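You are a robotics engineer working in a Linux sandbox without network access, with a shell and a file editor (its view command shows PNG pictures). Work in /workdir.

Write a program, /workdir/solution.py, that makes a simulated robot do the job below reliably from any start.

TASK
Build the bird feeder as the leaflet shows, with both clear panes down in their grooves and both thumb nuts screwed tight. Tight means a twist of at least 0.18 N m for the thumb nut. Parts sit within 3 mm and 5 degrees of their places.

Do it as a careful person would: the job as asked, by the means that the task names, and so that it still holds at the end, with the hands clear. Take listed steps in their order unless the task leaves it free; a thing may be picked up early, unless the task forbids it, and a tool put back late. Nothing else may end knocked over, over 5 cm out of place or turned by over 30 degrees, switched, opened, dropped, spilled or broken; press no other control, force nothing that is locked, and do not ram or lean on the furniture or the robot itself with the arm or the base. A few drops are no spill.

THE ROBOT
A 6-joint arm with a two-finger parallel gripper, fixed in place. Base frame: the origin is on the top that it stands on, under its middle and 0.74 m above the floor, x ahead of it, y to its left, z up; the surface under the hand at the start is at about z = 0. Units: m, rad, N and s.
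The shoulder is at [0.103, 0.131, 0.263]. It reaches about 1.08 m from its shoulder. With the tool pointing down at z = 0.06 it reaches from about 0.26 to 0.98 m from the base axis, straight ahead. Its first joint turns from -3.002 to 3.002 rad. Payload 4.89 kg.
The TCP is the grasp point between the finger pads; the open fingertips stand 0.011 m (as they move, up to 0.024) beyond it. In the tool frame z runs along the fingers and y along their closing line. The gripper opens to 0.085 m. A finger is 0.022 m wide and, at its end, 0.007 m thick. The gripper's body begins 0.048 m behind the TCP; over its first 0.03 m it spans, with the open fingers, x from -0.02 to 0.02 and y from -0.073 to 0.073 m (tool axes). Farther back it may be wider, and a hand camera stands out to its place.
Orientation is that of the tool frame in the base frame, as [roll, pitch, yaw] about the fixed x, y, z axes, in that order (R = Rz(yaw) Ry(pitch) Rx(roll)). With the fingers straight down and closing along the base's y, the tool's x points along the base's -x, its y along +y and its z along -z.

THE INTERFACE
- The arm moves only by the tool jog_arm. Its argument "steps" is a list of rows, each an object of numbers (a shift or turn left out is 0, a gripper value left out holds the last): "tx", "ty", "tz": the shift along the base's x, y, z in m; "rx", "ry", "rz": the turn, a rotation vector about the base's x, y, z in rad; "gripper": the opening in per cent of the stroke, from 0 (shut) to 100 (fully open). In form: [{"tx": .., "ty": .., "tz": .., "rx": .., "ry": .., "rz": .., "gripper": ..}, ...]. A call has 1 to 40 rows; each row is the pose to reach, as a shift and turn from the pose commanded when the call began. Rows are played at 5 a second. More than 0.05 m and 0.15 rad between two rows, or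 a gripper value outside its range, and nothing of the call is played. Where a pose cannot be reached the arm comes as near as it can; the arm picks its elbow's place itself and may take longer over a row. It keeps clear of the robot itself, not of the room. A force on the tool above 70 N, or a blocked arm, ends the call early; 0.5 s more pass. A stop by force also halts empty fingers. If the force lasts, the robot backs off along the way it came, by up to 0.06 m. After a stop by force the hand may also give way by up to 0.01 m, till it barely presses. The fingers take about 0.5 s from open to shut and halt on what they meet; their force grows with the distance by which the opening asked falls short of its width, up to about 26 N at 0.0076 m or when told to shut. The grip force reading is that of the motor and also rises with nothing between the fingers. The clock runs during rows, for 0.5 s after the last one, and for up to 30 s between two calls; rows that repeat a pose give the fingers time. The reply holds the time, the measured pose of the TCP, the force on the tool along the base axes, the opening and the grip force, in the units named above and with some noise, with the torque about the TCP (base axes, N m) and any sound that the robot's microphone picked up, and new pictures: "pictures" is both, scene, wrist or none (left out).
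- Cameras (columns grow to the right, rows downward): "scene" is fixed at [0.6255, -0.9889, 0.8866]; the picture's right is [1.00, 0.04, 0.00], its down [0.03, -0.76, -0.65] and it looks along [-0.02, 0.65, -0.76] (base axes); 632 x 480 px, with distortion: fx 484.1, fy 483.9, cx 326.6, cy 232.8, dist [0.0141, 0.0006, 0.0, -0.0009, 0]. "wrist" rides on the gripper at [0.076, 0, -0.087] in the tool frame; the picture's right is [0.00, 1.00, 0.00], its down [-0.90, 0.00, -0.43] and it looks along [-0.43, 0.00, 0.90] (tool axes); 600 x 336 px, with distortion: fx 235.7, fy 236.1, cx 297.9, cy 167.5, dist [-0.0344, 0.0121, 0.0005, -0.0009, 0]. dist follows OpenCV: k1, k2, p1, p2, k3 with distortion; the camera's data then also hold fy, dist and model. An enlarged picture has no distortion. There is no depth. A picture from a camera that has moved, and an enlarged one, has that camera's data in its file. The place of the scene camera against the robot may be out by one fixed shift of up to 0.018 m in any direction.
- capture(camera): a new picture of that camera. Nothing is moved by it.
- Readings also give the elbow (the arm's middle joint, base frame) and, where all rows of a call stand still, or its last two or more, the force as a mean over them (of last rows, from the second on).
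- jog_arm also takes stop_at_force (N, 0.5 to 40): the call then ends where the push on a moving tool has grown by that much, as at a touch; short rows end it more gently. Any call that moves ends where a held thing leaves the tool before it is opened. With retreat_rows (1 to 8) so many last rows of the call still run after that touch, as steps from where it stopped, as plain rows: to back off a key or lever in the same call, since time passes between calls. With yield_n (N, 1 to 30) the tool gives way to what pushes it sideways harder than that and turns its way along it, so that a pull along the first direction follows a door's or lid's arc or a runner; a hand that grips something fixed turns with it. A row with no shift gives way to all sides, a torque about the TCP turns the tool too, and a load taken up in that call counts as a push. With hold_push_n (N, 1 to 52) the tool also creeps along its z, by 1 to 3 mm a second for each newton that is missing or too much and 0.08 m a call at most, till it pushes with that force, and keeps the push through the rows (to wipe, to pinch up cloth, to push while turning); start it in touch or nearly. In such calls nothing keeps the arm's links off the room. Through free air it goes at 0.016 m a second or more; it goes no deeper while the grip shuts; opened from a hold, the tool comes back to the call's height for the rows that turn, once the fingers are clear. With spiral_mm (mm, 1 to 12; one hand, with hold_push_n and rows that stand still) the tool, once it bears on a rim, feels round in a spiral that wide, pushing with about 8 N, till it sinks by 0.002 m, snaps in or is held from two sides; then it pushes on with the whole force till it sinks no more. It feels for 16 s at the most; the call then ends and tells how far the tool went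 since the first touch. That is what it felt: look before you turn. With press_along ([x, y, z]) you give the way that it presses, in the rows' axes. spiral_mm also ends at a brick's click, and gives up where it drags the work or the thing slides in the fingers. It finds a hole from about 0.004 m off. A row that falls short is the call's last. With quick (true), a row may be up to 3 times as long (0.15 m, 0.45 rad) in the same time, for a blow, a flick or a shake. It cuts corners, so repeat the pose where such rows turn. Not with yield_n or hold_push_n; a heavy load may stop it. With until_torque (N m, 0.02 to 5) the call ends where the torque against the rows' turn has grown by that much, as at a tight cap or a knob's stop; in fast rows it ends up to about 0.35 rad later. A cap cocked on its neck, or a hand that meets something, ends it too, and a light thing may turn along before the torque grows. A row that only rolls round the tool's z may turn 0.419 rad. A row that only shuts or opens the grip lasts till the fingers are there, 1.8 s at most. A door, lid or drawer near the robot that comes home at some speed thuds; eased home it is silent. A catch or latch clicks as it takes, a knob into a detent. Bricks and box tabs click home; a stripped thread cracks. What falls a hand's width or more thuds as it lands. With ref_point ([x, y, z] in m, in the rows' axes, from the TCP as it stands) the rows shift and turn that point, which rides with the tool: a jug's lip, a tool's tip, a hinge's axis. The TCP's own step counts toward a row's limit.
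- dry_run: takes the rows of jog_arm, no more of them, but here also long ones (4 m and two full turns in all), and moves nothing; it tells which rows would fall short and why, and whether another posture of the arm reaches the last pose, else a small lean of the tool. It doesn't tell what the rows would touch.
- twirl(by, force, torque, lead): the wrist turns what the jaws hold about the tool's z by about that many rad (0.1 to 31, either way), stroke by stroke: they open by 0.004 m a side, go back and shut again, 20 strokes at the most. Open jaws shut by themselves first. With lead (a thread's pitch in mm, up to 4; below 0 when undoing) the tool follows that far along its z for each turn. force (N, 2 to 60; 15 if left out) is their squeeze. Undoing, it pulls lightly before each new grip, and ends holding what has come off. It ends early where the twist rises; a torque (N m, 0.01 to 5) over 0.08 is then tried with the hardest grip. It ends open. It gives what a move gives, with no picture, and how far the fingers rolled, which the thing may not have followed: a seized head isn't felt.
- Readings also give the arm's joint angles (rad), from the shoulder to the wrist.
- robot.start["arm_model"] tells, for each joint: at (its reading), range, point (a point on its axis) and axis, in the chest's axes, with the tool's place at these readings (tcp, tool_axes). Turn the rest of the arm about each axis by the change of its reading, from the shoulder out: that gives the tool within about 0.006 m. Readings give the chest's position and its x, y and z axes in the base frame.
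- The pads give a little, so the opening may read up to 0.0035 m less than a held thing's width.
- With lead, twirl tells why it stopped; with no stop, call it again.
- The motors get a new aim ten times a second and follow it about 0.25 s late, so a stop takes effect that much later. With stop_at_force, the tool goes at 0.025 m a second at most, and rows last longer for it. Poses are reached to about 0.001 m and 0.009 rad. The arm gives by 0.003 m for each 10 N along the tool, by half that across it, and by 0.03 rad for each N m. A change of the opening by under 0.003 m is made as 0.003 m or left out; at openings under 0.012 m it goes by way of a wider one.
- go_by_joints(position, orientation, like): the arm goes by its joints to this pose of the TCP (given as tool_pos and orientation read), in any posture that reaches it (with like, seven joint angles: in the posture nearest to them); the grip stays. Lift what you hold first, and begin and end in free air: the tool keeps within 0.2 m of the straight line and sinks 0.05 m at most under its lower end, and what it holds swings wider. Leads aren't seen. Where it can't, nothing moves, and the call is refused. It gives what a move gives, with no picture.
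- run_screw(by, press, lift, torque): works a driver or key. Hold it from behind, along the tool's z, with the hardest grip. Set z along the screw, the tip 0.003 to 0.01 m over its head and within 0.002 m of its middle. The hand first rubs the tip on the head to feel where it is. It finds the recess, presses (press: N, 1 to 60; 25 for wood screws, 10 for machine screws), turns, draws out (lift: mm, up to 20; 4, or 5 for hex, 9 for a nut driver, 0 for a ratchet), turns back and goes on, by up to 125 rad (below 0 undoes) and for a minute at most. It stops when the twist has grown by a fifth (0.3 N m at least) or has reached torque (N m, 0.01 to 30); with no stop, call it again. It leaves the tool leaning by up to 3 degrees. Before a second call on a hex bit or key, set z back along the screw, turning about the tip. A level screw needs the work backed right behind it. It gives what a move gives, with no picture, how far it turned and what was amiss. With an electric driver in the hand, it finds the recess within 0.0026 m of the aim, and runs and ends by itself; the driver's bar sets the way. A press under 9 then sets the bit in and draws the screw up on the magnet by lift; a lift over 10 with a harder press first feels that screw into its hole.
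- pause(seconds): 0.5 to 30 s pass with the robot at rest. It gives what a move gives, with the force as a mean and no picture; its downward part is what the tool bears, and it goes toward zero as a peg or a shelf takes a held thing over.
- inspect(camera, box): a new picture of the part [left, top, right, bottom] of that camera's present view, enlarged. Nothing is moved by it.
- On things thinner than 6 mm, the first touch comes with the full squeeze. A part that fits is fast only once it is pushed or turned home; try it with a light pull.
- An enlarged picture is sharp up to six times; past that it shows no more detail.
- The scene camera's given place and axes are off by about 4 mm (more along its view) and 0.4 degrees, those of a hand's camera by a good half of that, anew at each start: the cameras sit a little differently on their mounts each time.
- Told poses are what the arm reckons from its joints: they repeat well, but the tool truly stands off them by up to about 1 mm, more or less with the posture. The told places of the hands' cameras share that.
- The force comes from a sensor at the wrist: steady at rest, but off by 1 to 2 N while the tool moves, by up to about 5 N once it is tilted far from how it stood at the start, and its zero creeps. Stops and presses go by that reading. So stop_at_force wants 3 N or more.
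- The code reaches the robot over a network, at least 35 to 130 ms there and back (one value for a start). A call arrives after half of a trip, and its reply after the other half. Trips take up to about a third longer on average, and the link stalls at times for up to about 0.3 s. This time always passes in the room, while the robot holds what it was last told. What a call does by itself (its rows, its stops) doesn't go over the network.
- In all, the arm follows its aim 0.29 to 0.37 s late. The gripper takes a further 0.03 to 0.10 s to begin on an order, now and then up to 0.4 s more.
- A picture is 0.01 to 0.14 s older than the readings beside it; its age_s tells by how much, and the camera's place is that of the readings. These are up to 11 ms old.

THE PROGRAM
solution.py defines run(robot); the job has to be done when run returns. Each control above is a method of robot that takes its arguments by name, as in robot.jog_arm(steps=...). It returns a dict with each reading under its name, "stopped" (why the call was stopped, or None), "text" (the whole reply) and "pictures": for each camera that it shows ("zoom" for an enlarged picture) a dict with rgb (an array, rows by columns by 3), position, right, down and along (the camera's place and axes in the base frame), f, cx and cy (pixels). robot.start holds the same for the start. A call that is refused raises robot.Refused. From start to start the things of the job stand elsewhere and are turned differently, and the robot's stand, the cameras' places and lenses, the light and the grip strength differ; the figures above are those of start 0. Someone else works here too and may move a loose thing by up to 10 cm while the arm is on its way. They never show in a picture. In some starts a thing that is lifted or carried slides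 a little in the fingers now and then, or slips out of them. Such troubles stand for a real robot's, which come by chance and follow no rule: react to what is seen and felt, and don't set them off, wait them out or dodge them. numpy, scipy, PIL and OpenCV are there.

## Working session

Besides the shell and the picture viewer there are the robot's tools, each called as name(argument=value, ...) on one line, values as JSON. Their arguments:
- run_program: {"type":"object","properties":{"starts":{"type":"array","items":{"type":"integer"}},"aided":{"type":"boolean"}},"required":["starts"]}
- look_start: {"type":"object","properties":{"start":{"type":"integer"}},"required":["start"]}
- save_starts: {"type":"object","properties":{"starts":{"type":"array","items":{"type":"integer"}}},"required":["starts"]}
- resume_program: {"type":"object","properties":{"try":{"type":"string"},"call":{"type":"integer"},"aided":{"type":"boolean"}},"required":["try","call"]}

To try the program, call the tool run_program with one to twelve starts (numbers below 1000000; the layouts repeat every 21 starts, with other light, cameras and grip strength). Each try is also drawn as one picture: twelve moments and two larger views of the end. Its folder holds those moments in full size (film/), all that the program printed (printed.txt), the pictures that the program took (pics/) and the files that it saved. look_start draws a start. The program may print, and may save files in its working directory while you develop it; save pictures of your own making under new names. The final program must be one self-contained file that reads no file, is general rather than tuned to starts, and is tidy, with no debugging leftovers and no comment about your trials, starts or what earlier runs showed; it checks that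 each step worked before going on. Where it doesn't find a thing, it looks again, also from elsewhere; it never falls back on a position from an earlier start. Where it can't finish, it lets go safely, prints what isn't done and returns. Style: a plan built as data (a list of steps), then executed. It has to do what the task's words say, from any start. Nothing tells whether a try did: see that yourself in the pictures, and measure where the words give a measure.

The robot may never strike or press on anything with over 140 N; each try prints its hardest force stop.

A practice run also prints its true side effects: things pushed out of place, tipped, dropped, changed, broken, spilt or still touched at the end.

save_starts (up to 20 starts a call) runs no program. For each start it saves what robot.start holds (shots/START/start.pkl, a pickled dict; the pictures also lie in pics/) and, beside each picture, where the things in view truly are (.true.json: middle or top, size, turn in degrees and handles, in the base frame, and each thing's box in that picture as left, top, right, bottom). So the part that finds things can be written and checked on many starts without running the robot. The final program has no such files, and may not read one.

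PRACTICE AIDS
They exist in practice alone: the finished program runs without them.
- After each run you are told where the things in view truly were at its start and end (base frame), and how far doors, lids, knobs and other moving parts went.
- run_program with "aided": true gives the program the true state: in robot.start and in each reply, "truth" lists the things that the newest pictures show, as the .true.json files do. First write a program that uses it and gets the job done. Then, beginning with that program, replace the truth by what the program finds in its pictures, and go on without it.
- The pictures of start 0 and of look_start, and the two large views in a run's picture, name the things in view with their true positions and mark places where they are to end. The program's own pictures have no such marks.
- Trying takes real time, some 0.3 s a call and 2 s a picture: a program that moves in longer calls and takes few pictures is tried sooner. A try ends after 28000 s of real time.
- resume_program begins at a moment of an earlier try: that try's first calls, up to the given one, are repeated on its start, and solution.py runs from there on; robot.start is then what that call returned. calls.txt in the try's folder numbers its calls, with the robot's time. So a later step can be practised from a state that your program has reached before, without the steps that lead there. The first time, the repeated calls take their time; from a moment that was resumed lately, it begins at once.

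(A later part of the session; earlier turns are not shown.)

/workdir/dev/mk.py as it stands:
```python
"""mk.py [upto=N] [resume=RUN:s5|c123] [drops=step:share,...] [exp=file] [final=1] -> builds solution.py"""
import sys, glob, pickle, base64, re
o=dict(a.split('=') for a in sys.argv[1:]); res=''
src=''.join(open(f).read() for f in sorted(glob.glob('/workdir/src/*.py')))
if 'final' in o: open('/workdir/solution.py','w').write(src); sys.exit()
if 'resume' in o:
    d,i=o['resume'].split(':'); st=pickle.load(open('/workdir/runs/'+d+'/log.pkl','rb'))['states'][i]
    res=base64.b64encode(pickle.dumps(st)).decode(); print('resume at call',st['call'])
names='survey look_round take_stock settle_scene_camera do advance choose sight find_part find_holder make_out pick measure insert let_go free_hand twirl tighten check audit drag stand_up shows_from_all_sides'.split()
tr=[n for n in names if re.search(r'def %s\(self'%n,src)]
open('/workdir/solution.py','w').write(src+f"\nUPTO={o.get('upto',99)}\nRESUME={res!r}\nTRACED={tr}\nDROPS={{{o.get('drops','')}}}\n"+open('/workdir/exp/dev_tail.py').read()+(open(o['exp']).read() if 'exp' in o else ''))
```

```bash
cd /workdir; cat exp/dev_tail.py; cat exp/x_drag.py; python3 dev/mk.py; ls -la solution.py
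```

```text
# ======================================================================== development only
import pickle, time, sys, traceback, base64
np.set_printoptions(precision=1, suppress=True, linewidth=200)
LOG, TRACE, CALLS, STATES = [], open('trace.txt', 'w'), [0], {}
KINDS = {k.name: k for k in list(globals().values()) if isinstance(k, Kind)}
def say(*a):
    print(*a, file=TRACE); TRACE.flush()
def brief(T):
    return '%s %s' % (T[:3, 3] * 1000, np.round(rotvec(T[:3, :3]) / DEG, 2).tolist())
SKIP = ('time', 'tool_pos', 'orientation', 'contact_force', 'wrist_torque', 'finger_gap', 'gripper_force', 'joint angles', 'elbow', 'chest position', 'chest axes', 'mean force')
class Rec:
    def __init__(self, robot): self.robot, self.start, self.b, self.tag, self.Refused, self.cpu, self.t = robot, robot.start, None, '', robot.Refused, time.process_time(), 0
    def __getattr__(self, name):
        def call(**kw):
            CALLS[0] += 1
            if time.process_time() - self.cpu > 8: say('   (cpu %.0f s)' % (time.process_time() - self.cpu))
            r = getattr(self.robot, name)(**kw)
            for c, p in (r.get('pictures') or {}).items():
                p = dict(p); rgb = p.pop('rgb'); p['png'] = cv2.imencode('.webp', np.ascontiguousarray(rgb), [cv2.IMWRITE_WEBP_QUALITY, 97])[1]
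                LOG.append(dict(tag=self.tag, call=CALLS[0], cam=kw.get('camera'), zoom=c == 'zoom', pic=p, T=self.b.arm.T, gap=self.b.arm.gap, truth=r.get('truth'), world=world(self.b), lost=[(t.kind.name, t.T) for t in self.b.bench.lost], twist=self.b.arm.mounts['wrist'].twist))
                say('   #%d pic %d %s %s' % (CALLS[0], len(LOG) - 1, kw.get('camera'), 'zoom' * (c == 'zoom')))
            if name == 'dry_run' and r.get('would fall short'): say('   #%d dry %s' % (CALLS[0], r['text'].replace('\n', ' ')[:200]))
            if 'tool_pos' in r and name != 'dry_run':
                opts = {k: v for k, v in kw.items() if k != 'steps'}; self.t = r['time']
                last = kw['steps'][-1] if 'steps' in kw else {}
                text = [x for x in r['text'].split('\n') if x.split(':')[0] not in SKIP and not x.startswith('joints allow')]
                text = ' | '.join(text).replace(": the force on the tool changed by as much as was asked; the commanded pose now lies on the row's line, as far along as the tool got", ' (touch)')
                say('   #%d %s n=%d %s d=%s t=%.0f at %s F=%s tq=%s gap=%.1f g=%.0f %s%s' % (CALLS[0], name, len(kw.get('steps', [])), ','.join('%s=%s' % (k[:6], v) for k, v in opts.items() if k != 'press_along'), np.array([last.get(k, 0) for k in ('tx', 'ty', 'tz')]) * 1000, r['time'], np.array(r['tool_pos']) * 1000, np.array(r['contact_force']), np.round(r['wrist_torque'], 2).tolist(), r['finger_gap'] * 1000, r['gripper_force'], 'STOP ' if r['stopped'] else '', text[:500]))
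            self.cpu = time.process_time()
            return r
        return call
def world(b, th=None):
    th = th or b.bench.things
    return [(t.kind.name, t.local.copy(), -2 if t.carrier is b.arm else th.index(t.carrier) if t.carrier else -1) for t in th]
def keep(b, key):
    th, a = b.bench.things + b.bench.lost, b.arm
    last = dict(tool_pos=a.T[:3, 3], orientation=Rotation.from_matrix(a.T[:3, :3]).as_euler('xyz'), finger_gap=a.gap, stopped=None, contact_force=a.force)
    STATES[key] = dict(call=CALLS[0], world=world(b, th), lost=len(b.bench.lost), aim=a.aim, last=last, pics=PICS, mounts={k: (m.told, m.twist.copy()) for k, m in a.mounts.items()}, table=b.bench.table, hold=b.hold,
                       done={PLAN.index(s): th.index(p) for s, p in b.done.items() if p in th}, tight=[th.index(p) for p in b.tight if p in th])
def restore(b, state):
    th = [Thing(KINDS[n], T) for n, T, c in state['world']]
    for t, (n, T, c) in zip(th, state['world']):
        t.carrier = b.arm if c == -2 else None if c == -1 else th[c]
    n = len(th) - state['lost']
    b.bench.things, b.bench.lost, b.bench.pedestal, b.bench.table, b.hold = th[:n], th[n:], th[0], state['table'], state['hold']
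    b.done, b.tight = {PLAN[s]: th[p] for s, p in state['done'].items()}, {th[p] for p in state['tight']}
    for k, (told, twist) in state['mounts'].items():
        b.arm.mounts[k].told, b.arm.mounts[k].twist = told, twist
    b.arm.overview.told = b.arm.mounts['scene'].told
    b.arm.aim, b.arm.moves = state['aim'], 8
def traced(cls, name):
    f = getattr(cls, name)
    def g(self, *a, **k):
        if name == 'do': say('STEP', PLAN.index(a[0]), a[0].kind.name, 'call', CALLS[0], 't=%.0f' % self.arm.robot.t); keep(self, 's%d' % PLAN.index(a[0]))
        if name == 'advance': keep(self, 'c%d' % CALLS[0])
        say(' > %s %s' % (name, ' '.join(getattr(getattr(x, 'kind', x), 'name', '') for x in a)), 'c%d' % CALLS[0] if name == 'advance' else '')
        old, self.arm.robot.tag = self.arm.robot.tag, name
        try:
            r = f(self, *a, **k)
        except Trouble as e:
            if not getattr(e, 'said', 0): say(' ! %s: %s' % (name, e)); e.said = 1
            raise
        finally:
            self.arm.robot.tag = old
        if name == 'check': p = a[0]; say(' < check', 'LOST' * (p not in self.bench.things), brief(inverse(p.kind.nearest(self.floor.T @ a[1].seat, p.T)) @ p.T))
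        if name == 'choose' and r: t = r[0]; say(' < choose cost %.1f pinch %s lean %.0f open %.0f berth %s' % (t.cost, t.grip.pinch.point, 180 - tilt_of(t.take(a[0])) / DEG, t.pick.opening * 1000, t.berth.carrier.kind.name if t.berth.carrier else 'table'))
        if name == 'sight' and r: say(' < sight gone', r.kind.name)
        if name in ('find_part', 'find_holder'): say(' < found', brief(a[0].T), a[0].carrier.kind.name if a[0].carrier else '')
        if name == 'make_out': say(' < make_out m=%.2f c=%.2f n=%d %s' % (r.match, r.colour, r.count, brief(r.T)))
        return r
    setattr(cls, name, g)
for _n in TRACED:
    traced(Builder, _n)
_fit = fit
def fit(shape, T, *a, **k):
    r = _fit(shape, T, *a, **k)
    who = sys._getframe(1); who = who.f_back.f_code.co_name if who.f_code.co_name.startswith('<') else who.f_code.co_name
    if who not in ('match_near', 'fit', 'make_out'):
        say('   fit[%s] %s m=%.2f n=%d moved %s' % (who, next((k.name for k in KINDS.values() if k.shape is shape), 'group'), r.match, r.count, brief(inverse(T) @ r.T)))
    return r
_sure = sure
def sure(f):
    if sys._getframe(1).f_code.co_name != 'take_stock': say('   sure? %.2f+%.2f at %s' % (f.match, f.colour, f.T[:3, 3] * 1000))
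    return _sure(f)
if DROPS:
    _travel = Builder.travel
    def travel(self, goal, opening=None, path=None):
        step = next((i for i, s in enumerate(PLAN) if s not in self.done), None)
        if self.held and step in DROPS:
            share = DROPS.pop(step); path = path or self.route(goal)
            self.go(*path[1:max(2, int(len(path) * share))], step=17 * MM); say(' * dev drop'); self.arm.grip(self.hold + 0.03); self.mind_grip()
        _travel(self, goal, opening, path)
    Builder.travel = travel
def run(robot):
    global PICS
    rec = Rec(robot)
    if RESUME:
        state = pickle.loads(base64.b64decode(RESUME)); CALLS[0] = state['call']
        pics = {c: dict(p, rgb=np.zeros(p['shape'], np.uint8)) for c, p in state['pics'].items()}
        rec.start = dict(rec.start if 'tool_pos' in rec.start else state['last'], pictures=pics)
    PICS = {c: dict({k: v for k, v in p.items() if k != 'rgb'}, shape=p['rgb'].shape) for c, p in rec.start['pictures'].items()}
    rec.b = b = Builder(rec)
    try:
        if RESUME: restore(b, state); b.survey = lambda: None
        if 'experiment' in globals(): experiment(b)
        else:
            try: b.build(PLAN[:UPTO])
            except Trouble as e:
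                print('Stopped:', e); say('STOPPED', e); rec.tag = 'end'; b.arm.look(); b.arm.look('scene')
            keep(b, 'end'); b.withdraw()
        print('left', [i for i, s in enumerate(PLAN[:UPTO]) if s not in b.done], 't=%.0f' % rec.t); say('END')
    except Exception as e:
        traceback.print_exc(file=TRACE); print('FAILED', repr(e))
    finally:
        TRACE.flush()
        pickle.dump(dict(log=LOG, states=STATES, world=world(b), mounts={k: (m.told, m.twist) for k, m in b.arm.mounts.items()}), open('log.pkl', 'wb'))
def dragit(b,part,top,way,lean):
    arm=b.arm; out=unit((part.place-PIVOT)*[1,1,0]); facing=math.atan2(out[1],out[0])
    H=hand((0,0,0),facing,lean*DEG); tips=apply(H,fingertips(0.0)); low=tips[tips[:,2]<tips[:,2].min()+1e-4].mean(0)
    H=shifted(H,top-low)
    b.travel(shifted(H,UP*.03),0.0); arm.grip(0.0); arm.look()
    arm.move(shifted(H,-UP*.003),step=1.5*MM,stop_at_force=4)
    for k in range(2):
        arm.press(5,straight(arm.aim,shifted(arm.aim,way/2),.004)); arm.look()
    arm.move(shifted(arm.aim,UP*.04)); before=part.T
    b.find_part(part); say('DRAGGED',part.kind.name,way*1000,(part.T-before)[:3,3]*1000,yaw_of(inverse(before)@part.kind.nearest(part.T,before))/DEG)
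def experiment(b):
    b.survey(); arm=b.arm; part=b.bench.all(ROOF)[0]
    out=unit((part.place-PIVOT)*[1,1,0])
    dragit(b,part,apply(part.T,(0,0,.058)),-out*.025,25)
    part=b.bench.all(WEDGE)[0]
    dragit(b,part,apply(part.T,(0,0,.026)),-b.floor.T[:3,1]*.015,0)
    b.do(PLAN[0]); b.do(PLAN[1]); b.do(PLAN[2]); b.do(PLAN[3]); b.do(PLAN[4]); keep(b,'end')
-rw-r--r-- 1 agent agent 120032 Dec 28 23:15 solution.py
```

run_program(starts=[21,23,24,25,27,29,30,31,33,34,38,39], aided=true)

```text
start 21: the program ran to its end; ended at 1080 s after 510 calls; force stops 0; side effects: none; picture: runs/021_start21/film.png
truly, at the start (base frame, m): feeder floor middle [0.557, -0.267, 0.085], turned -54.0 degrees; gable middle [0.384, 0.002, 0.061], turned -115.0 degrees; hopper pane middle [0.347, -0.079, 0.044], turned -25.0 degrees; perch middle [0.462, -0.499, 0.02], turned -38.0 degrees; suet peg middle [0.632, -0.506, 0.045], turned -65.0 degrees; suet roll middle [0.598, -0.653, 0.023], turned 9.0 degrees; water dish middle [0.291, -0.147, 0.017], turned -50.0 degrees; sealing washer middle [0.356, -0.333, 0.005], turned 8.0 degrees; gable middle [0.408, 0.053, 0.061], turned -115.0 degrees; hopper pane middle [0.364, -0.043, 0.044], turned -25.0 degrees; perch middle [0.49, -0.465, 0.02], turned -38.0 degrees; suet peg middle [0.676, -0.485, 0.045], turned -65.0 degrees; suet roll middle [0.664, -0.606, 0.023], turned 123.0 degrees; water dish middle [0.198, -0.281, 0.017], turned 56.0 degrees; sealing washer middle [0.48, -0.596, 0.005], turned -84.0 degrees; seed wedge middle [0.281, -0.256, 0.013], turned -50.0 degrees
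truly, at the end (base frame, m): feeder floor middle [0.555, -0.266, 0.085], turned -54.0 degrees; gable middle [0.596, -0.322, 0.073], turned 126.0 degrees; perch middle [0.487, -0.316, 0.036], turned -54.0 degrees; suet peg middle [0.443, -0.189, 0.046], turned -53.0 degrees; suet roll middle [0.443, -0.191, 0.041], turned 34.0 degrees; water dish middle [0.595, -0.395, 0.023], turned -62.0 degrees; sealing washer middle [0.597, -0.322, 0.152], turned 51.0 degrees; gable middle [0.514, -0.209, 0.073], turned -53.0 degrees; perch middle [0.624, -0.216, 0.036], turned -54.0 degrees; suet peg middle [0.667, -0.342, 0.046], turned -55.0 degrees; suet roll middle [0.667, -0.342, 0.041], turned 134.0 degrees; water dish middle [0.514, -0.136, 0.023], turned 106.0 degrees; sealing washer middle [0.514, -0.209, 0.152], turned -59.0 degrees; feeder roof middle [0.555, -0.266, 0.119], turned 126.0 degrees; thumb nut middle [0.514, -0.209, 0.165], turned 161.0 degrees; thumb nut middle [0.597, -0.322, 0.165], turned -84.0 degrees
left [] t=1080

start 23: the program ran to its end; ended at 1135 s after 556 calls; force stops 0; side effects: none; picture: runs/021_start23/film.png
truly, at the start (base frame, m): feeder floor middle [0.536, -0.296, 0.085], turned -42.0 degrees; gable middle [0.315, -0.086, 0.061], turned -104.0 degrees; hopper pane middle [0.293, -0.172, 0.044], turned -14.0 degrees; perch middle [0.393, -0.437, 0.02], turned -54.0 degrees; suet peg middle [0.494, -0.539, 0.045], turned -54.0 degrees; suet roll middle [0.663, -0.505, 0.023], turned -41.0 degrees; water dish middle [0.276, -0.404, 0.017], turned 43.0 degrees; sealing washer middle [0.658, -0.591, 0.005], turned -106.0 degrees; gable middle [0.329, -0.031, 0.061], turned -104.0 degrees; hopper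 pane middle [0.303, -0.133, 0.044], turned -14.0 degrees; perch middle [0.429, -0.411, 0.02], turned -54.0 degrees; suet peg middle [0.533, -0.51, 0.045], turned -54.0 degrees; suet roll middle [0.606, -0.675, 0.023], turned 12.0 degrees; water dish middle [0.188, -0.196, 0.017], turned 109.0 degrees; sealing washer middle [0.731, -0.25, 0.005], turned 178.0 degrees; seed wedge middle [0.296, -0.332, 0.013], turned -51.0 degrees
truly, at the end (base frame, m): feeder floor middle [0.535, -0.294, 0.085], turned -41.0 degrees; perch middle [0.479, -0.358, 0.036], turned -41.0 degrees; suet peg middle [0.41, -0.243, 0.046], turned -47.0 degrees; suet roll middle [0.661, -0.346, 0.041], turned -31.0 degrees; water dish middle [0.602, -0.413, 0.023], turned 81.0 degrees; sealing washer middle [0.482, -0.248, 0.152], turned -90.0 degrees; gable middle [0.483, -0.248, 0.073], turned -41.0 degrees; perch middle [0.591, -0.231, 0.036], turned -41.0 degrees; suet peg middle [0.661, -0.345, 0.046], turned -31.0 degrees; suet roll middle [0.41, -0.243, 0.041], turned 17.0 degrees; water dish middle [0.468, -0.175, 0.023], turned -112.0 degrees; sealing washer middle [0.587, -0.34, 0.152], turned 159.0 degrees; feeder roof middle [0.536, -0.294, 0.119], turned 138.0 degrees; thumb nut middle [0.483, -0.248, 0.165], turned 29.0 degrees; thumb nut middle [0.587, -0.341, 0.165], turned -60.0 degrees; leaflet middle [0.753, -0.07, 0.133], turned -44.0 degrees
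Trouble with the washer: the washer sits askew in the fingers
left [] t=1135

start 24: the program ran to its end; ended at 1928 s after 1068 calls; force stops 0; side effects: none; picture: runs/021_start24/film.png
truly, at the start (base frame, m): feeder floor middle [0.565, -0.273, 0.085], turned -40.0 degrees; gable middle [0.385, -0.077, 0.061], turned -143.0 degrees; hopper pane middle [0.314, -0.13, 0.044], turned -53.0 degrees; perch middle [0.405, -0.459, 0.02], turned -37.0 degrees; suet peg middle [0.482, -0.547, 0.045], turned -48.0 degrees; suet roll middle [0.848, -0.667, 0.023], turned 37.0 degrees; water dish middle [0.269, -0.199, 0.017], turned -16.0 degrees; sealing washer middle [0.772, -0.595, 0.005], turned 8.0 degrees; gable middle [0.431, -0.043, 0.061], turned -143.0 degrees; hopper pane middle [0.346, -0.106, 0.044], turned -53.0 degrees; perch middle [0.431, -0.423, 0.02], turned -37.0 degrees; suet peg middle [0.518, -0.515, 0.045], turned -48.0 degrees; suet roll middle [0.72, -0.704, 0.023], turned 177.0 degrees; water dish middle [0.294, 0.005, 0.017], turned -50.0 degrees; sealing washer middle [0.593, -0.535, 0.005], turned 120.0 degrees; seed wedge middle [0.328, -0.278, 0.013], turned -34.0 degrees
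truly, at the end (base frame, m): feeder floor middle [0.565, -0.273, 0.085], turned -39.0 degrees; gable middle [0.619, -0.318, 0.073], turned 141.0 degrees; hopper pane middle [0.316, -0.135, 0.044], turned -53.0 degrees; perch middle [0.511, -0.339, 0.036], turned -39.0 degrees; suet peg middle [0.438, -0.227, 0.046], turned -32.0 degrees; suet roll middle [0.438, -0.227, 0.041], turned 94.0 degrees; water dish middle [0.634, -0.39, 0.023], turned 58.0 degrees; sealing washer middle [0.772, -0.595, 0.005], turned 8.0 degrees; gable middle [0.511, -0.229, 0.073], turned -39.0 degrees; hopper pane middle [0.588, -0.246, 0.068], turned -39.0 degrees; perch middle [0.619, -0.208, 0.036], turned -39.0 degrees; suet peg middle [0.692, -0.32, 0.046], turned -24.0 degrees; suet roll middle [0.692, -0.32, 0.041], turned -173.0 degrees; water dish middle [0.495, -0.157, 0.023], turned -78.0 degrees; sealing washer middle [0.593, -0.535, 0.005], turned 120.0 degrees; seed wedge middle [0.565, -0.273, 0.031], turned -39.0 degrees
Trouble with the water dish: the water dish left the fingers
Trouble with the pane: the pane left the fingers
Trouble with the pane: the pane is nowhere to be seen
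Trouble with the pane: the pane is nowhere to be seen
Trouble with the pane: the pane is nowhere to be seen
Trouble with the pane: the pane is nowhere to be seen
Trouble with the pane: the pane is nowhere to be seen
Trouble with the pane: the pane is nowhere to be seen
Trouble with the pane: the pane is nowhere to be seen
Stopped: the pane can't be put in its place
left [12, 13, 14, 15, 16, 17] t=1928

start 25: the program ran to its end; ended at 1200 s after 534 calls; force stops 0; side effects: none; picture: runs/021_start25/film.png
truly, at the start (base frame, m): feeder floor middle [0.526, -0.285, 0.085], turned -49.0 degrees; gable middle [0.355, -0.056, 0.061], turned -141.0 degrees; hopper pane middle [0.286, -0.112, 0.044], turned -51.0 degrees; perch middle [0.376, -0.441, 0.02], turned -56.0 degrees; suet peg middle [0.481, -0.543, 0.045], turned -36.0 degrees; suet roll middle [0.719, -0.659, 0.023], turned -116.0 degrees; water dish middle [0.238, -0.32, 0.017], turned 139.0 degrees; sealing washer middle [0.657, -0.475, 0.005], turned -14.0 degrees; gable middle [0.399, -0.019, 0.061], turned -141.0 degrees; hopper pane middle [0.317, -0.087, 0.044], turned -51.0 degrees; perch middle [0.412, -0.417, 0.02], turned -56.0 degrees; suet peg middle [0.509, -0.504, 0.045], turned -36.0 degrees; suet roll middle [0.629, -0.691, 0.023], turned -43.0 degrees; water dish middle [0.189, -0.152, 0.017], turned -32.0 degrees; sealing washer middle [0.639, -0.561, 0.005], turned 46.0 degrees; seed wedge middle [0.3, -0.287, 0.013], turned -46.0 degrees
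truly, at the end (base frame, m): feeder floor middle [0.525, -0.284, 0.085], turned -49.0 degrees; gable middle [0.571, -0.337, 0.073], turned 131.0 degrees; perch middle [0.461, -0.34, 0.036], turned -49.0 degrees; suet peg middle [0.408, -0.216, 0.046], turned -26.0 degrees; suet roll middle [0.407, -0.217, 0.041], turned 35.0 degrees; water dish middle [0.574, -0.41, 0.023], turned 178.0 degrees; sealing washer middle [0.571, -0.337, 0.152], turned -13.0 degrees; perch middle [0.589, -0.228, 0.036], turned -49.0 degrees; suet peg middle [0.642, -0.352, 0.046], turned -30.0 degrees; suet roll middle [0.642, -0.352, 0.041], turned -28.0 degrees; water dish middle [0.476, -0.157, 0.023], turned 35.0 degrees; sealing washer middle [0.479, -0.231, 0.152], turned 54.0 degrees; feeder roof middle [0.525, -0.285, 0.119], turned -50.0 degrees; thumb nut middle [0.479, -0.231, 0.165], turned -60.0 degrees; thumb nut middle [0.57, -0.337, 0.165], turned 77.0 degrees; leaflet middle [0.748, -0.103, 0.133], turned -45.0 degrees
Trouble with the washer: the washer sits askew in the fingers
left [] t=1200

start 27: the program ran to its end; ended at 1261 s after 598 calls; force stops 0; side effects: none; picture: runs/021_start27/film.png
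truly, at the start (base frame, m): feeder floor middle [0.508, -0.302, 0.085], turned -31.0 degrees; gable middle [0.355, -0.089, 0.061], turned -140.0 degrees; hopper pane middle [0.287, -0.147, 0.044], turned -50.0 degrees; perch middle [0.394, -0.505, 0.02], turned -59.0 degrees; suet peg middle [0.465, -0.61, 0.045], turned -57.0 degrees; suet roll middle [0.565, -0.632, 0.023], turned -163.0 degrees; water dish middle [0.223, -0.418, 0.017], turned 7.0 degrees; sealing washer middle [0.523, -0.677, 0.005], turned -128.0 degrees; gable middle [0.398, -0.052, 0.061], turned -140.0 degrees; hopper pane middle [0.318, -0.121, 0.044], turned -50.0 degrees; perch middle [0.432, -0.483, 0.02], turned -59.0 degrees; suet peg middle [0.505, -0.584, 0.045], turned -57.0 degrees; suet roll middle [0.724, -0.797, 0.023], turned 13.0 degrees; water dish middle [0.225, -0.189, 0.017], turned 118.0 degrees; sealing washer middle [0.598, -0.688, 0.005], turned 152.0 degrees; seed wedge middle [0.306, -0.381, 0.013], turned -56.0 degrees
truly, at the end (base frame, m): feeder floor middle [0.507, -0.3, 0.085], turned -32.0 degrees; gable middle [0.566, -0.337, 0.073], turned 149.0 degrees; hopper pane middle [0.488, -0.331, 0.068], turned -31.0 degrees; perch middle [0.462, -0.372, 0.036], turned -32.0 degrees; suet peg middle [0.374, -0.271, 0.046], turned -31.0 degrees; suet roll middle [0.64, -0.329, 0.041], turned -147.0 degrees; water dish middle [0.421, -0.195, 0.023], turned 40.0 degrees; sealing washer middle [0.566, -0.337, 0.152], turned -116.0 degrees; gable middle [0.447, -0.263, 0.073], turned -32.0 degrees; perch middle [0.551, -0.228, 0.036], turned -32.0 degrees; suet peg middle [0.64, -0.329, 0.046], turned -35.0 degrees; suet roll middle [0.375, -0.271, 0.041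], turned 72.0 degrees; water dish middle [0.592, -0.406, 0.023], turned 138.0 degrees; sealing washer middle [0.447, -0.264, 0.152], turned 169.0 degrees; seed wedge middle [0.507, -0.3, 0.031], turned -32.0 degrees; feeder roof middle [0.507, -0.301, 0.119], turned 148.0 degrees
Trouble with the washer: the washer sits askew in the fingers
Trouble with the washer: the washer sits askew in the fingers
left [] t=1261

start 29: the program ran to its end; ended at 1147 s after 459 calls; force stops 0; side effects: none; picture: runs/021_start29/film.png
truly, at the start (base frame, m): feeder floor middle [0.527, -0.312, 0.085], turned -45.0 degrees; gable middle [0.343, -0.101, 0.061], turned -159.0 degrees; hopper pane middle [0.26, -0.132, 0.044], turned -69.0 degrees; perch middle [0.392, -0.456, 0.02], turned -49.0 degrees; suet peg middle [0.48, -0.562, 0.045], turned -35.0 degrees; suet roll middle [0.626, -0.698, 0.023], turned -26.0 degrees; water dish middle [0.279, -0.427, 0.017], turned -146.0 degrees; sealing washer middle [0.432, -0.62, 0.005], turned -36.0 degrees; gable middle [0.396, -0.081, 0.061], turned -159.0 degrees; hopper pane middle [0.297, -0.118, 0.044], turned -69.0 degrees; perch middle [0.426, -0.427, 0.02], turned -49.0 degrees; suet peg middle [0.508, -0.523, 0.045], turned -35.0 degrees; suet roll middle [0.791, -0.703, 0.023], turned 89.0 degrees; water dish middle [0.171, -0.28, 0.017], turned -63.0 degrees; sealing washer middle [0.75, -0.417, 0.005], turned 134.0 degrees; seed wedge middle [0.265, -0.256, 0.013], turned -38.0 degrees
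truly, at the end (base frame, m): feeder floor middle [0.526, -0.31, 0.085], turned -45.0 degrees; gable middle [0.477, -0.26, 0.073], turned -46.0 degrees; hopper pane middle [0.501, -0.336, 0.068], turned -45.0 degrees; perch middle [0.466, -0.37, 0.036], turned -45.0 degrees; suet peg middle [0.405, -0.25, 0.046], turned -28.0 degrees; suet roll middle [0.648, -0.369, 0.041], turned -18.0 degrees; water dish middle [0.585, -0.433, 0.023], turned -109.0 degrees; sealing washer middle [0.477, -0.26, 0.152], turned -11.0 degrees; gable middle [0.576, -0.36, 0.073], turned 135.0 degrees; perch middle [0.586, -0.25, 0.036], turned -45.0 degrees; suet peg middle [0.648, -0.369, 0.046], turned -19.0 degrees; suet roll middle [0.405, -0.251, 0.041], turned 134.0 degrees; water dish middle [0.468, -0.187, 0.023], turned -9.0 degrees; sealing washer middle [0.576, -0.359, 0.152], turned 128.0 degrees; seed wedge middle [0.527, -0.31, 0.031], turned 135.0 degrees; feeder roof middle [0.527, -0.31, 0.119], turned -45.0 degrees
left [] t=1147

start 30: the program ran to its end; ended at 957 s after 616 calls; force stops 0; side effects: none; picture: runs/021_start30/film.png
truly, at the start (base frame, m): feeder floor middle [0.573, -0.311, 0.085], turned -39.0 degrees; gable middle [0.35, -0.056, 0.061], turned -106.0 degrees; hopper pane middle [0.325, -0.141, 0.044], turned -16.0 degrees; perch middle [0.453, -0.478, 0.02], turned -46.0 degrees; suet peg middle [0.535, -0.564, 0.045], turned -46.0 degrees; suet roll middle [0.713, -0.772, 0.023], turned -162.0 degrees; water dish middle [0.276, -0.368, 0.017], turned 85.0 degrees; sealing washer middle [0.373, -0.481, 0.005], turned 149.0 degrees; gable middle [0.366, -0.002, 0.061], turned -106.0 degrees; hopper pane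 middle [0.336, -0.103, 0.044], turned -16.0 degrees; perch middle [0.484, -0.448, 0.02], turned -46.0 degrees; suet peg middle [0.57, -0.53, 0.045], turned -46.0 degrees; suet roll middle [0.86, -0.668, 0.023], turned -106.0 degrees; water dish middle [0.243, -0.209, 0.017], turned 40.0 degrees; sealing washer middle [0.726, -0.452, 0.005], turned -127.0 degrees; seed wedge middle [0.379, -0.352, 0.013], turned -57.0 degrees
truly, at the end (base frame, m): feeder floor middle [0.573, -0.311, 0.085], turned -39.0 degrees; gable middle [0.627, -0.356, 0.073], turned 141.0 degrees; hopper pane middle [0.596, -0.284, 0.068], turned -39.0 degrees; perch middle [0.519, -0.377, 0.036], turned -39.0 degrees; suet peg middle [0.445, -0.264, 0.046], turned -37.0 degrees; suet roll middle [0.446, -0.265, 0.041], turned -160.0 degrees; water dish middle [0.643, -0.428, 0.023], turned 129.0 degrees; sealing washer middle [0.373, -0.481, 0.005], turned 149.0 degrees; gable middle [0.519, -0.267, 0.073], turned -40.0 degrees; hopper pane middle [0.55, -0.339, 0.068], turned -39.0 degrees; perch middle [0.627, -0.245, 0.036], turned -39.0 degrees; suet peg middle [0.7, -0.357, 0.046], turned -29.0 degrees; suet roll middle [0.699, -0.359, 0.041], turned -171.0 degrees; water dish middle [0.503, -0.195, 0.023], turned 55.0 degrees; sealing washer middle [0.726, -0.452, 0.005], turned -127.0 degrees; seed wedge middle [0.573, -0.311, 0.031], turned -39.0 degrees
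Stopped: the roof can't be put in its place
left [13, 14, 15, 16, 17] t=957

start 31: the program ran to its end; ended at 1162 s after 470 calls; force stops 0; side effects: none; picture: runs/021_start31/film.png
truly, at the start (base frame, m): feeder floor middle [0.552, -0.271, 0.085], turned -47.0 degrees; gable middle [0.351, -0.098, 0.061], turned -127.0 degrees; hopper pane middle [0.298, -0.169, 0.044], turned -37.0 degrees; perch middle [0.389, -0.431, 0.02], turned -57.0 degrees; suet peg middle [0.477, -0.56, 0.045], turned -52.0 degrees; suet roll middle [0.667, -0.546, 0.023], turned -82.0 degrees; sealing washer middle [0.78, -0.692, 0.005], turned 106.0 degrees; gable middle [0.385, -0.052, 0.061], turned -127.0 degrees; hopper pane middle [0.322, -0.137, 0.044], turned -37.0 degrees; perch middle [0.426, -0.407, 0.02], turned -57.0 degrees; suet peg middle [0.514, -0.53, 0.045], turned -52.0 degrees; suet roll middle [0.568, -0.624, 0.023], turned -158.0 degrees; water dish middle [0.184, -0.187, 0.017], turned -7.0 degrees; sealing washer middle [0.714, -0.648, 0.005], turned 19.0 degrees; seed wedge middle [0.285, -0.273, 0.013], turned -36.0 degrees; feeder roof middle [0.81, -0.43, 0.029], turned 132.0 degrees
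truly, at the end (base frame, m): feeder floor middle [0.55, -0.269, 0.085], turned -47.0 degrees; gable middle [0.597, -0.321, 0.073], turned 133.0 degrees; hopper pane middle [0.524, -0.294, 0.068], turned -47.0 degrees; perch middle [0.488, -0.327, 0.036], turned -47.0 degrees; suet peg middle [0.43, -0.206, 0.046], turned -29.0 degrees; suet roll middle [0.67, -0.333, 0.041], turned -56.0 degrees; water dish middle [0.497, -0.145, 0.023], turned 166.0 degrees; sealing washer middle [0.503, -0.218, 0.152], turned 100.0 degrees; gable middle [0.503, -0.218, 0.073], turned -47.0 degrees; perch middle [0.613, -0.212, 0.036], turned -47.0 degrees; suet peg middle [0.67, -0.333, 0.046], turned -32.0 degrees; suet roll middle [0.43, -0.205, 0.041], turned -140.0 degrees; water dish middle [0.605, -0.395, 0.023], turned -20.0 degrees; sealing washer middle [0.597, -0.32, 0.152], turned 20.0 degrees; seed wedge middle [0.55, -0.27, 0.031], turned -47.0 degrees; feeder roof middle [0.551, -0.27, 0.119], turned 133.0 degrees
left [] t=1162

start 33: the program ran to its end; ended at 1054 s after 490 calls; force stops 0; side effects: none; picture: runs/021_start33/film.png
truly, at the start (base frame, m): feeder floor middle [0.62, 0.002, 0.085], turned -12.0 degrees; gable middle [0.364, 0.022, 0.061], turned -103.0 degrees; hopper pane middle [0.343, -0.064, 0.044], turned -13.0 degrees; perch middle [0.617, -0.213, 0.02], turned 6.0 degrees; suet peg middle [0.749, -0.218, 0.045], turned -7.0 degrees; suet roll middle [1.072, -0.192, 0.023], turned -119.0 degrees; water dish middle [0.452, -0.255, 0.017], turned -168.0 degrees; sealing washer middle [0.629, -0.271, 0.005], turned -110.0 degrees; gable middle [0.377, 0.077, 0.061], turned -103.0 degrees; hopper pane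 middle [0.352, -0.025, 0.044], turned -13.0 degrees; perch middle [0.613, -0.169, 0.02], turned 6.0 degrees; suet peg middle [0.755, -0.17, 0.045], turned -7.0 degrees; suet roll middle [0.823, -0.241, 0.023], turned -116.0 degrees; water dish middle [0.17, -0.071, 0.017], turned 37.0 degrees; sealing washer middle [0.873, -0.144, 0.005], turned 166.0 degrees; seed wedge middle [0.454, -0.172, 0.013], turned 7.0 degrees
truly, at the end (base frame, m): feeder floor middle [0.617, 0.001, 0.085], turned -12.0 degrees; gable middle [0.548, 0.015, 0.073], turned -12.0 degrees; hopper pane middle [0.61, -0.035, 0.068], turned -11.0 degrees; perch middle [0.6, -0.082, 0.036], turned -12.0 degrees; suet peg middle [0.482, -0.017, 0.046], turned -12.0 degrees; suet roll middle [0.482, -0.018, 0.041], turned -12.0 degrees; water dish middle [0.734, -0.068, 0.023], turned -131.0 degrees; sealing washer middle [0.685, -0.012, 0.152], turned -84.0 degrees; gable middle [0.686, -0.013, 0.073], turned 168.0 degrees; perch middle [0.634, 0.084, 0.036], turned -12.0 degrees; suet peg middle [0.751, 0.02, 0.046], turned 11.0 degrees; suet roll middle [0.751, 0.019, 0.041], turned -94.0 degrees; water dish middle [0.5, 0.071, 0.023], turned 88.0 degrees; sealing washer middle [0.549, 0.015, 0.152], turned 172.0 degrees; seed wedge middle [0.617, 0.002, 0.031], turned -11.0 degrees; feeder roof middle [0.617, 0.001, 0.119], turned -11.0 degrees
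Trouble with the thumb nut: the thumb nut left the fingers
left [] t=1054

start 34: the program ran to its end; ended at 1118 s after 673 calls; force stops 0; side effects: none; picture: runs/021_start34/film.png
truly, at the start (base frame, m): feeder floor middle [0.542, -0.256, 0.085], turned -39.0 degrees; gable middle [0.303, -0.126, 0.061], turned -133.0 degrees; hopper pane middle [0.242, -0.191, 0.044], turned -43.0 degrees; perch middle [0.408, -0.431, 0.02], turned -54.0 degrees; suet peg middle [0.514, -0.559, 0.045], turned -81.0 degrees; suet roll middle [0.693, -0.631, 0.023], turned -159.0 degrees; water dish middle [0.233, -0.305, 0.017], turned -30.0 degrees; sealing washer middle [0.809, -0.363, 0.005], turned 12.0 degrees; gable middle [0.341, -0.084, 0.061], turned -133.0 degrees; hopper pane middle [0.27, -0.162, 0.044], turned -43.0 degrees; perch middle [0.444, -0.405, 0.02], turned -54.0 degrees; suet peg middle [0.562, -0.551, 0.045], turned -81.0 degrees; suet roll middle [0.843, -0.703, 0.023], turned -164.0 degrees; water dish middle [0.361, 0.072, 0.017], turned -38.0 degrees; sealing washer middle [0.628, -0.494, 0.005], turned -54.0 degrees; seed wedge middle [0.316, -0.326, 0.013], turned 38.0 degrees
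truly, at the end (base frame, m): feeder floor middle [0.542, -0.256, 0.085], turned -39.0 degrees; gable middle [0.488, -0.212, 0.073], turned -39.0 degrees; hopper pane middle [0.519, -0.285, 0.068], turned -39.0 degrees; perch middle [0.488, -0.321, 0.036], turned -39.0 degrees; suet peg middle [0.415, -0.21, 0.046], turned -70.0 degrees; suet roll middle [0.669, -0.302, 0.041], turned -140.0 degrees; water dish middle [0.613, -0.372, 0.023], turned 20.0 degrees; sealing washer middle [0.809, -0.363, 0.005], turned 12.0 degrees; gable middle [0.596, -0.301, 0.073], turned 140.0 degrees; hopper pane middle [0.565, -0.23, 0.068], turned -39.0 degrees; perch middle [0.596, -0.191, 0.036], turned -39.0 degrees; suet peg middle [0.67, -0.302, 0.046], turned -56.0 degrees; suet roll middle [0.415, -0.209, 0.041], turned -79.0 degrees; water dish middle [0.471, -0.14, 0.023], turned -70.0 degrees; sealing washer middle [0.628, -0.494, 0.005], turned -54.0 degrees; seed wedge middle [0.542, -0.256, 0.031], turned 140.0 degrees
Trouble with the gable: the gable left the fingers
Stopped: the roof can't be put in its place
left [13, 14, 15, 16, 17] t=1118

start 38: the program ran to its end; ended at 1135 s after 529 calls; force stops 0; side effects: none; picture: runs/021_start38/film.png
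truly, at the start (base frame, m): feeder floor middle [0.255, 0.544, 0.085], turned 44.0 degrees; gable middle [0.055, 0.329, 0.061], turned -67.0 degrees; hopper pane middle [0.089, 0.247, 0.044], turned 23.0 degrees; perch middle [0.431, 0.423, 0.02], turned 37.0 degrees; suet peg middle [0.562, 0.539, 0.045], turned 76.0 degrees; suet roll middle [0.661, 0.645, 0.023], turned 150.0 degrees; water dish middle [0.258, 0.229, 0.017], turned -93.0 degrees; sealing washer middle [0.64, 0.717, 0.005], turned 91.0 degrees; gable middle [0.033, 0.381, 0.061], turned -67.0 degrees; hopper pane middle [0.074, 0.284, 0.044], turned 23.0 degrees; perch middle [0.404, 0.458, 0.02], turned 37.0 degrees; suet peg middle [0.515, 0.551, 0.045], turned 76.0 degrees; suet roll middle [0.503, 0.674, 0.023], turned 107.0 degrees; water dish middle [0.198, 0.149, 0.017], turned 18.0 degrees; sealing washer middle [0.468, 0.618, 0.005], turned 110.0 degrees; seed wedge middle [0.363, 0.32, 0.013], turned -36.0 degrees
truly, at the end (base frame, m): feeder floor middle [0.253, 0.542, 0.085], turned 44.0 degrees; gable middle [0.203, 0.493, 0.073], turned 44.0 degrees; hopper pane middle [0.279, 0.516, 0.068], turned 45.0 degrees; perch middle [0.313, 0.482, 0.036], turned 44.0 degrees; suet peg middle [0.193, 0.42, 0.046], turned 101.0 degrees; suet roll middle [0.193, 0.42, 0.041], turned 170.0 degrees; water dish middle [0.376, 0.598, 0.023], turned -76.0 degrees; sealing washer middle [0.203, 0.493, 0.152], turned -134.0 degrees; gable middle [0.303, 0.59, 0.073], turned -136.0 degrees; perch middle [0.194, 0.603, 0.036], turned 44.0 degrees; suet peg middle [0.314, 0.663, 0.046], turned 88.0 degrees; suet roll middle [0.314, 0.663, 0.041], turned 121.0 degrees; water dish middle [0.13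, 0.484, 0.023], turned 104.0 degrees; sealing washer middle [0.304, 0.591, 0.152], turned 120.0 degrees; seed wedge middle [0.254, 0.541, 0.031], turned 44.0 degrees; feeder roof middle [0.254, 0.542, 0.119], turned 44.0 degrees
Trouble with the washer: the washer sits askew in the fingers
left [] t=1135

start 39: the program ran to its end; ended at 1497 s after 463 calls; force stops 0; side effects: none; picture: runs/021_start39/film.png
truly, at the start (base frame, m): feeder floor middle [0.474, -0.375, 0.085], turned -45.0 degrees; gable middle [0.303, -0.159, 0.061], turned -135.0 degrees; hopper pane middle [0.241, -0.222, 0.044], turned -45.0 degrees; perch middle [0.319, -0.501, 0.02], turned -69.0 degrees; suet peg middle [0.41, -0.618, 0.045], turned -33.0 degrees; suet roll middle [0.571, -0.709, 0.023], turned -117.0 degrees; water dish middle [0.13, -0.332, 0.017], turned -22.0 degrees; sealing washer middle [0.645, -0.752, 0.005], turned -168.0 degrees; gable middle [0.343, -0.118, 0.061], turned -135.0 degrees; hopper pane middle [0.269, -0.193, 0.044], turned -45.0 degrees; perch middle [0.36, -0.485, 0.02], turned -69.0 degrees; suet peg middle [0.436, -0.578, 0.045], turned -33.0 degrees; suet roll middle [0.807, -0.736, 0.023], turned 26.0 degrees; water dish middle [0.257, -0.021, 0.017], turned -129.0 degrees; sealing washer middle [0.646, -0.818, 0.005], turned -167.0 degrees; seed wedge middle [0.246, -0.414, 0.013], turned 52.0 degrees
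truly, at the end (base frame, m): feeder floor middle [0.475, -0.372, 0.085], turned -46.0 degrees; gable middle [0.523, -0.423, 0.073], turned 134.0 degrees; hopper pane middle [0.449, -0.398, 0.068], turned -46.0 degrees; perch middle [0.414, -0.432, 0.036], turned -46.0 degrees; suet peg middle [0.354, -0.312, 0.046], turned 99.0 degrees; suet roll middle [0.596, -0.432, 0.041], turned -99.0 degrees; water dish middle [0.532, -0.495, 0.023], turned 25.0 degrees; sealing washer middle [0.523, -0.422, 0.152], turned 178.0 degrees; gable middle [0.426, -0.323, 0.073], turned -46.0 degrees; perch middle [0.536, -0.314, 0.036], turned -46.0 degrees; suet peg middle [0.596, -0.433, 0.046], turned -14.0 degrees; suet roll middle [0.355, -0.312, 0.041], turned 59.0 degrees; water dish middle [0.417, -0.25, 0.023], turned -62.0 degrees; sealing washer middle [0.426, -0.322, 0.152], turned -19.0 degrees; seed wedge middle [0.475, -0.372, 0.031], turned -46.0 degrees; feeder roof middle [0.475, -0.373, 0.119], turned -46.0 degrees
left [] t=1497
```

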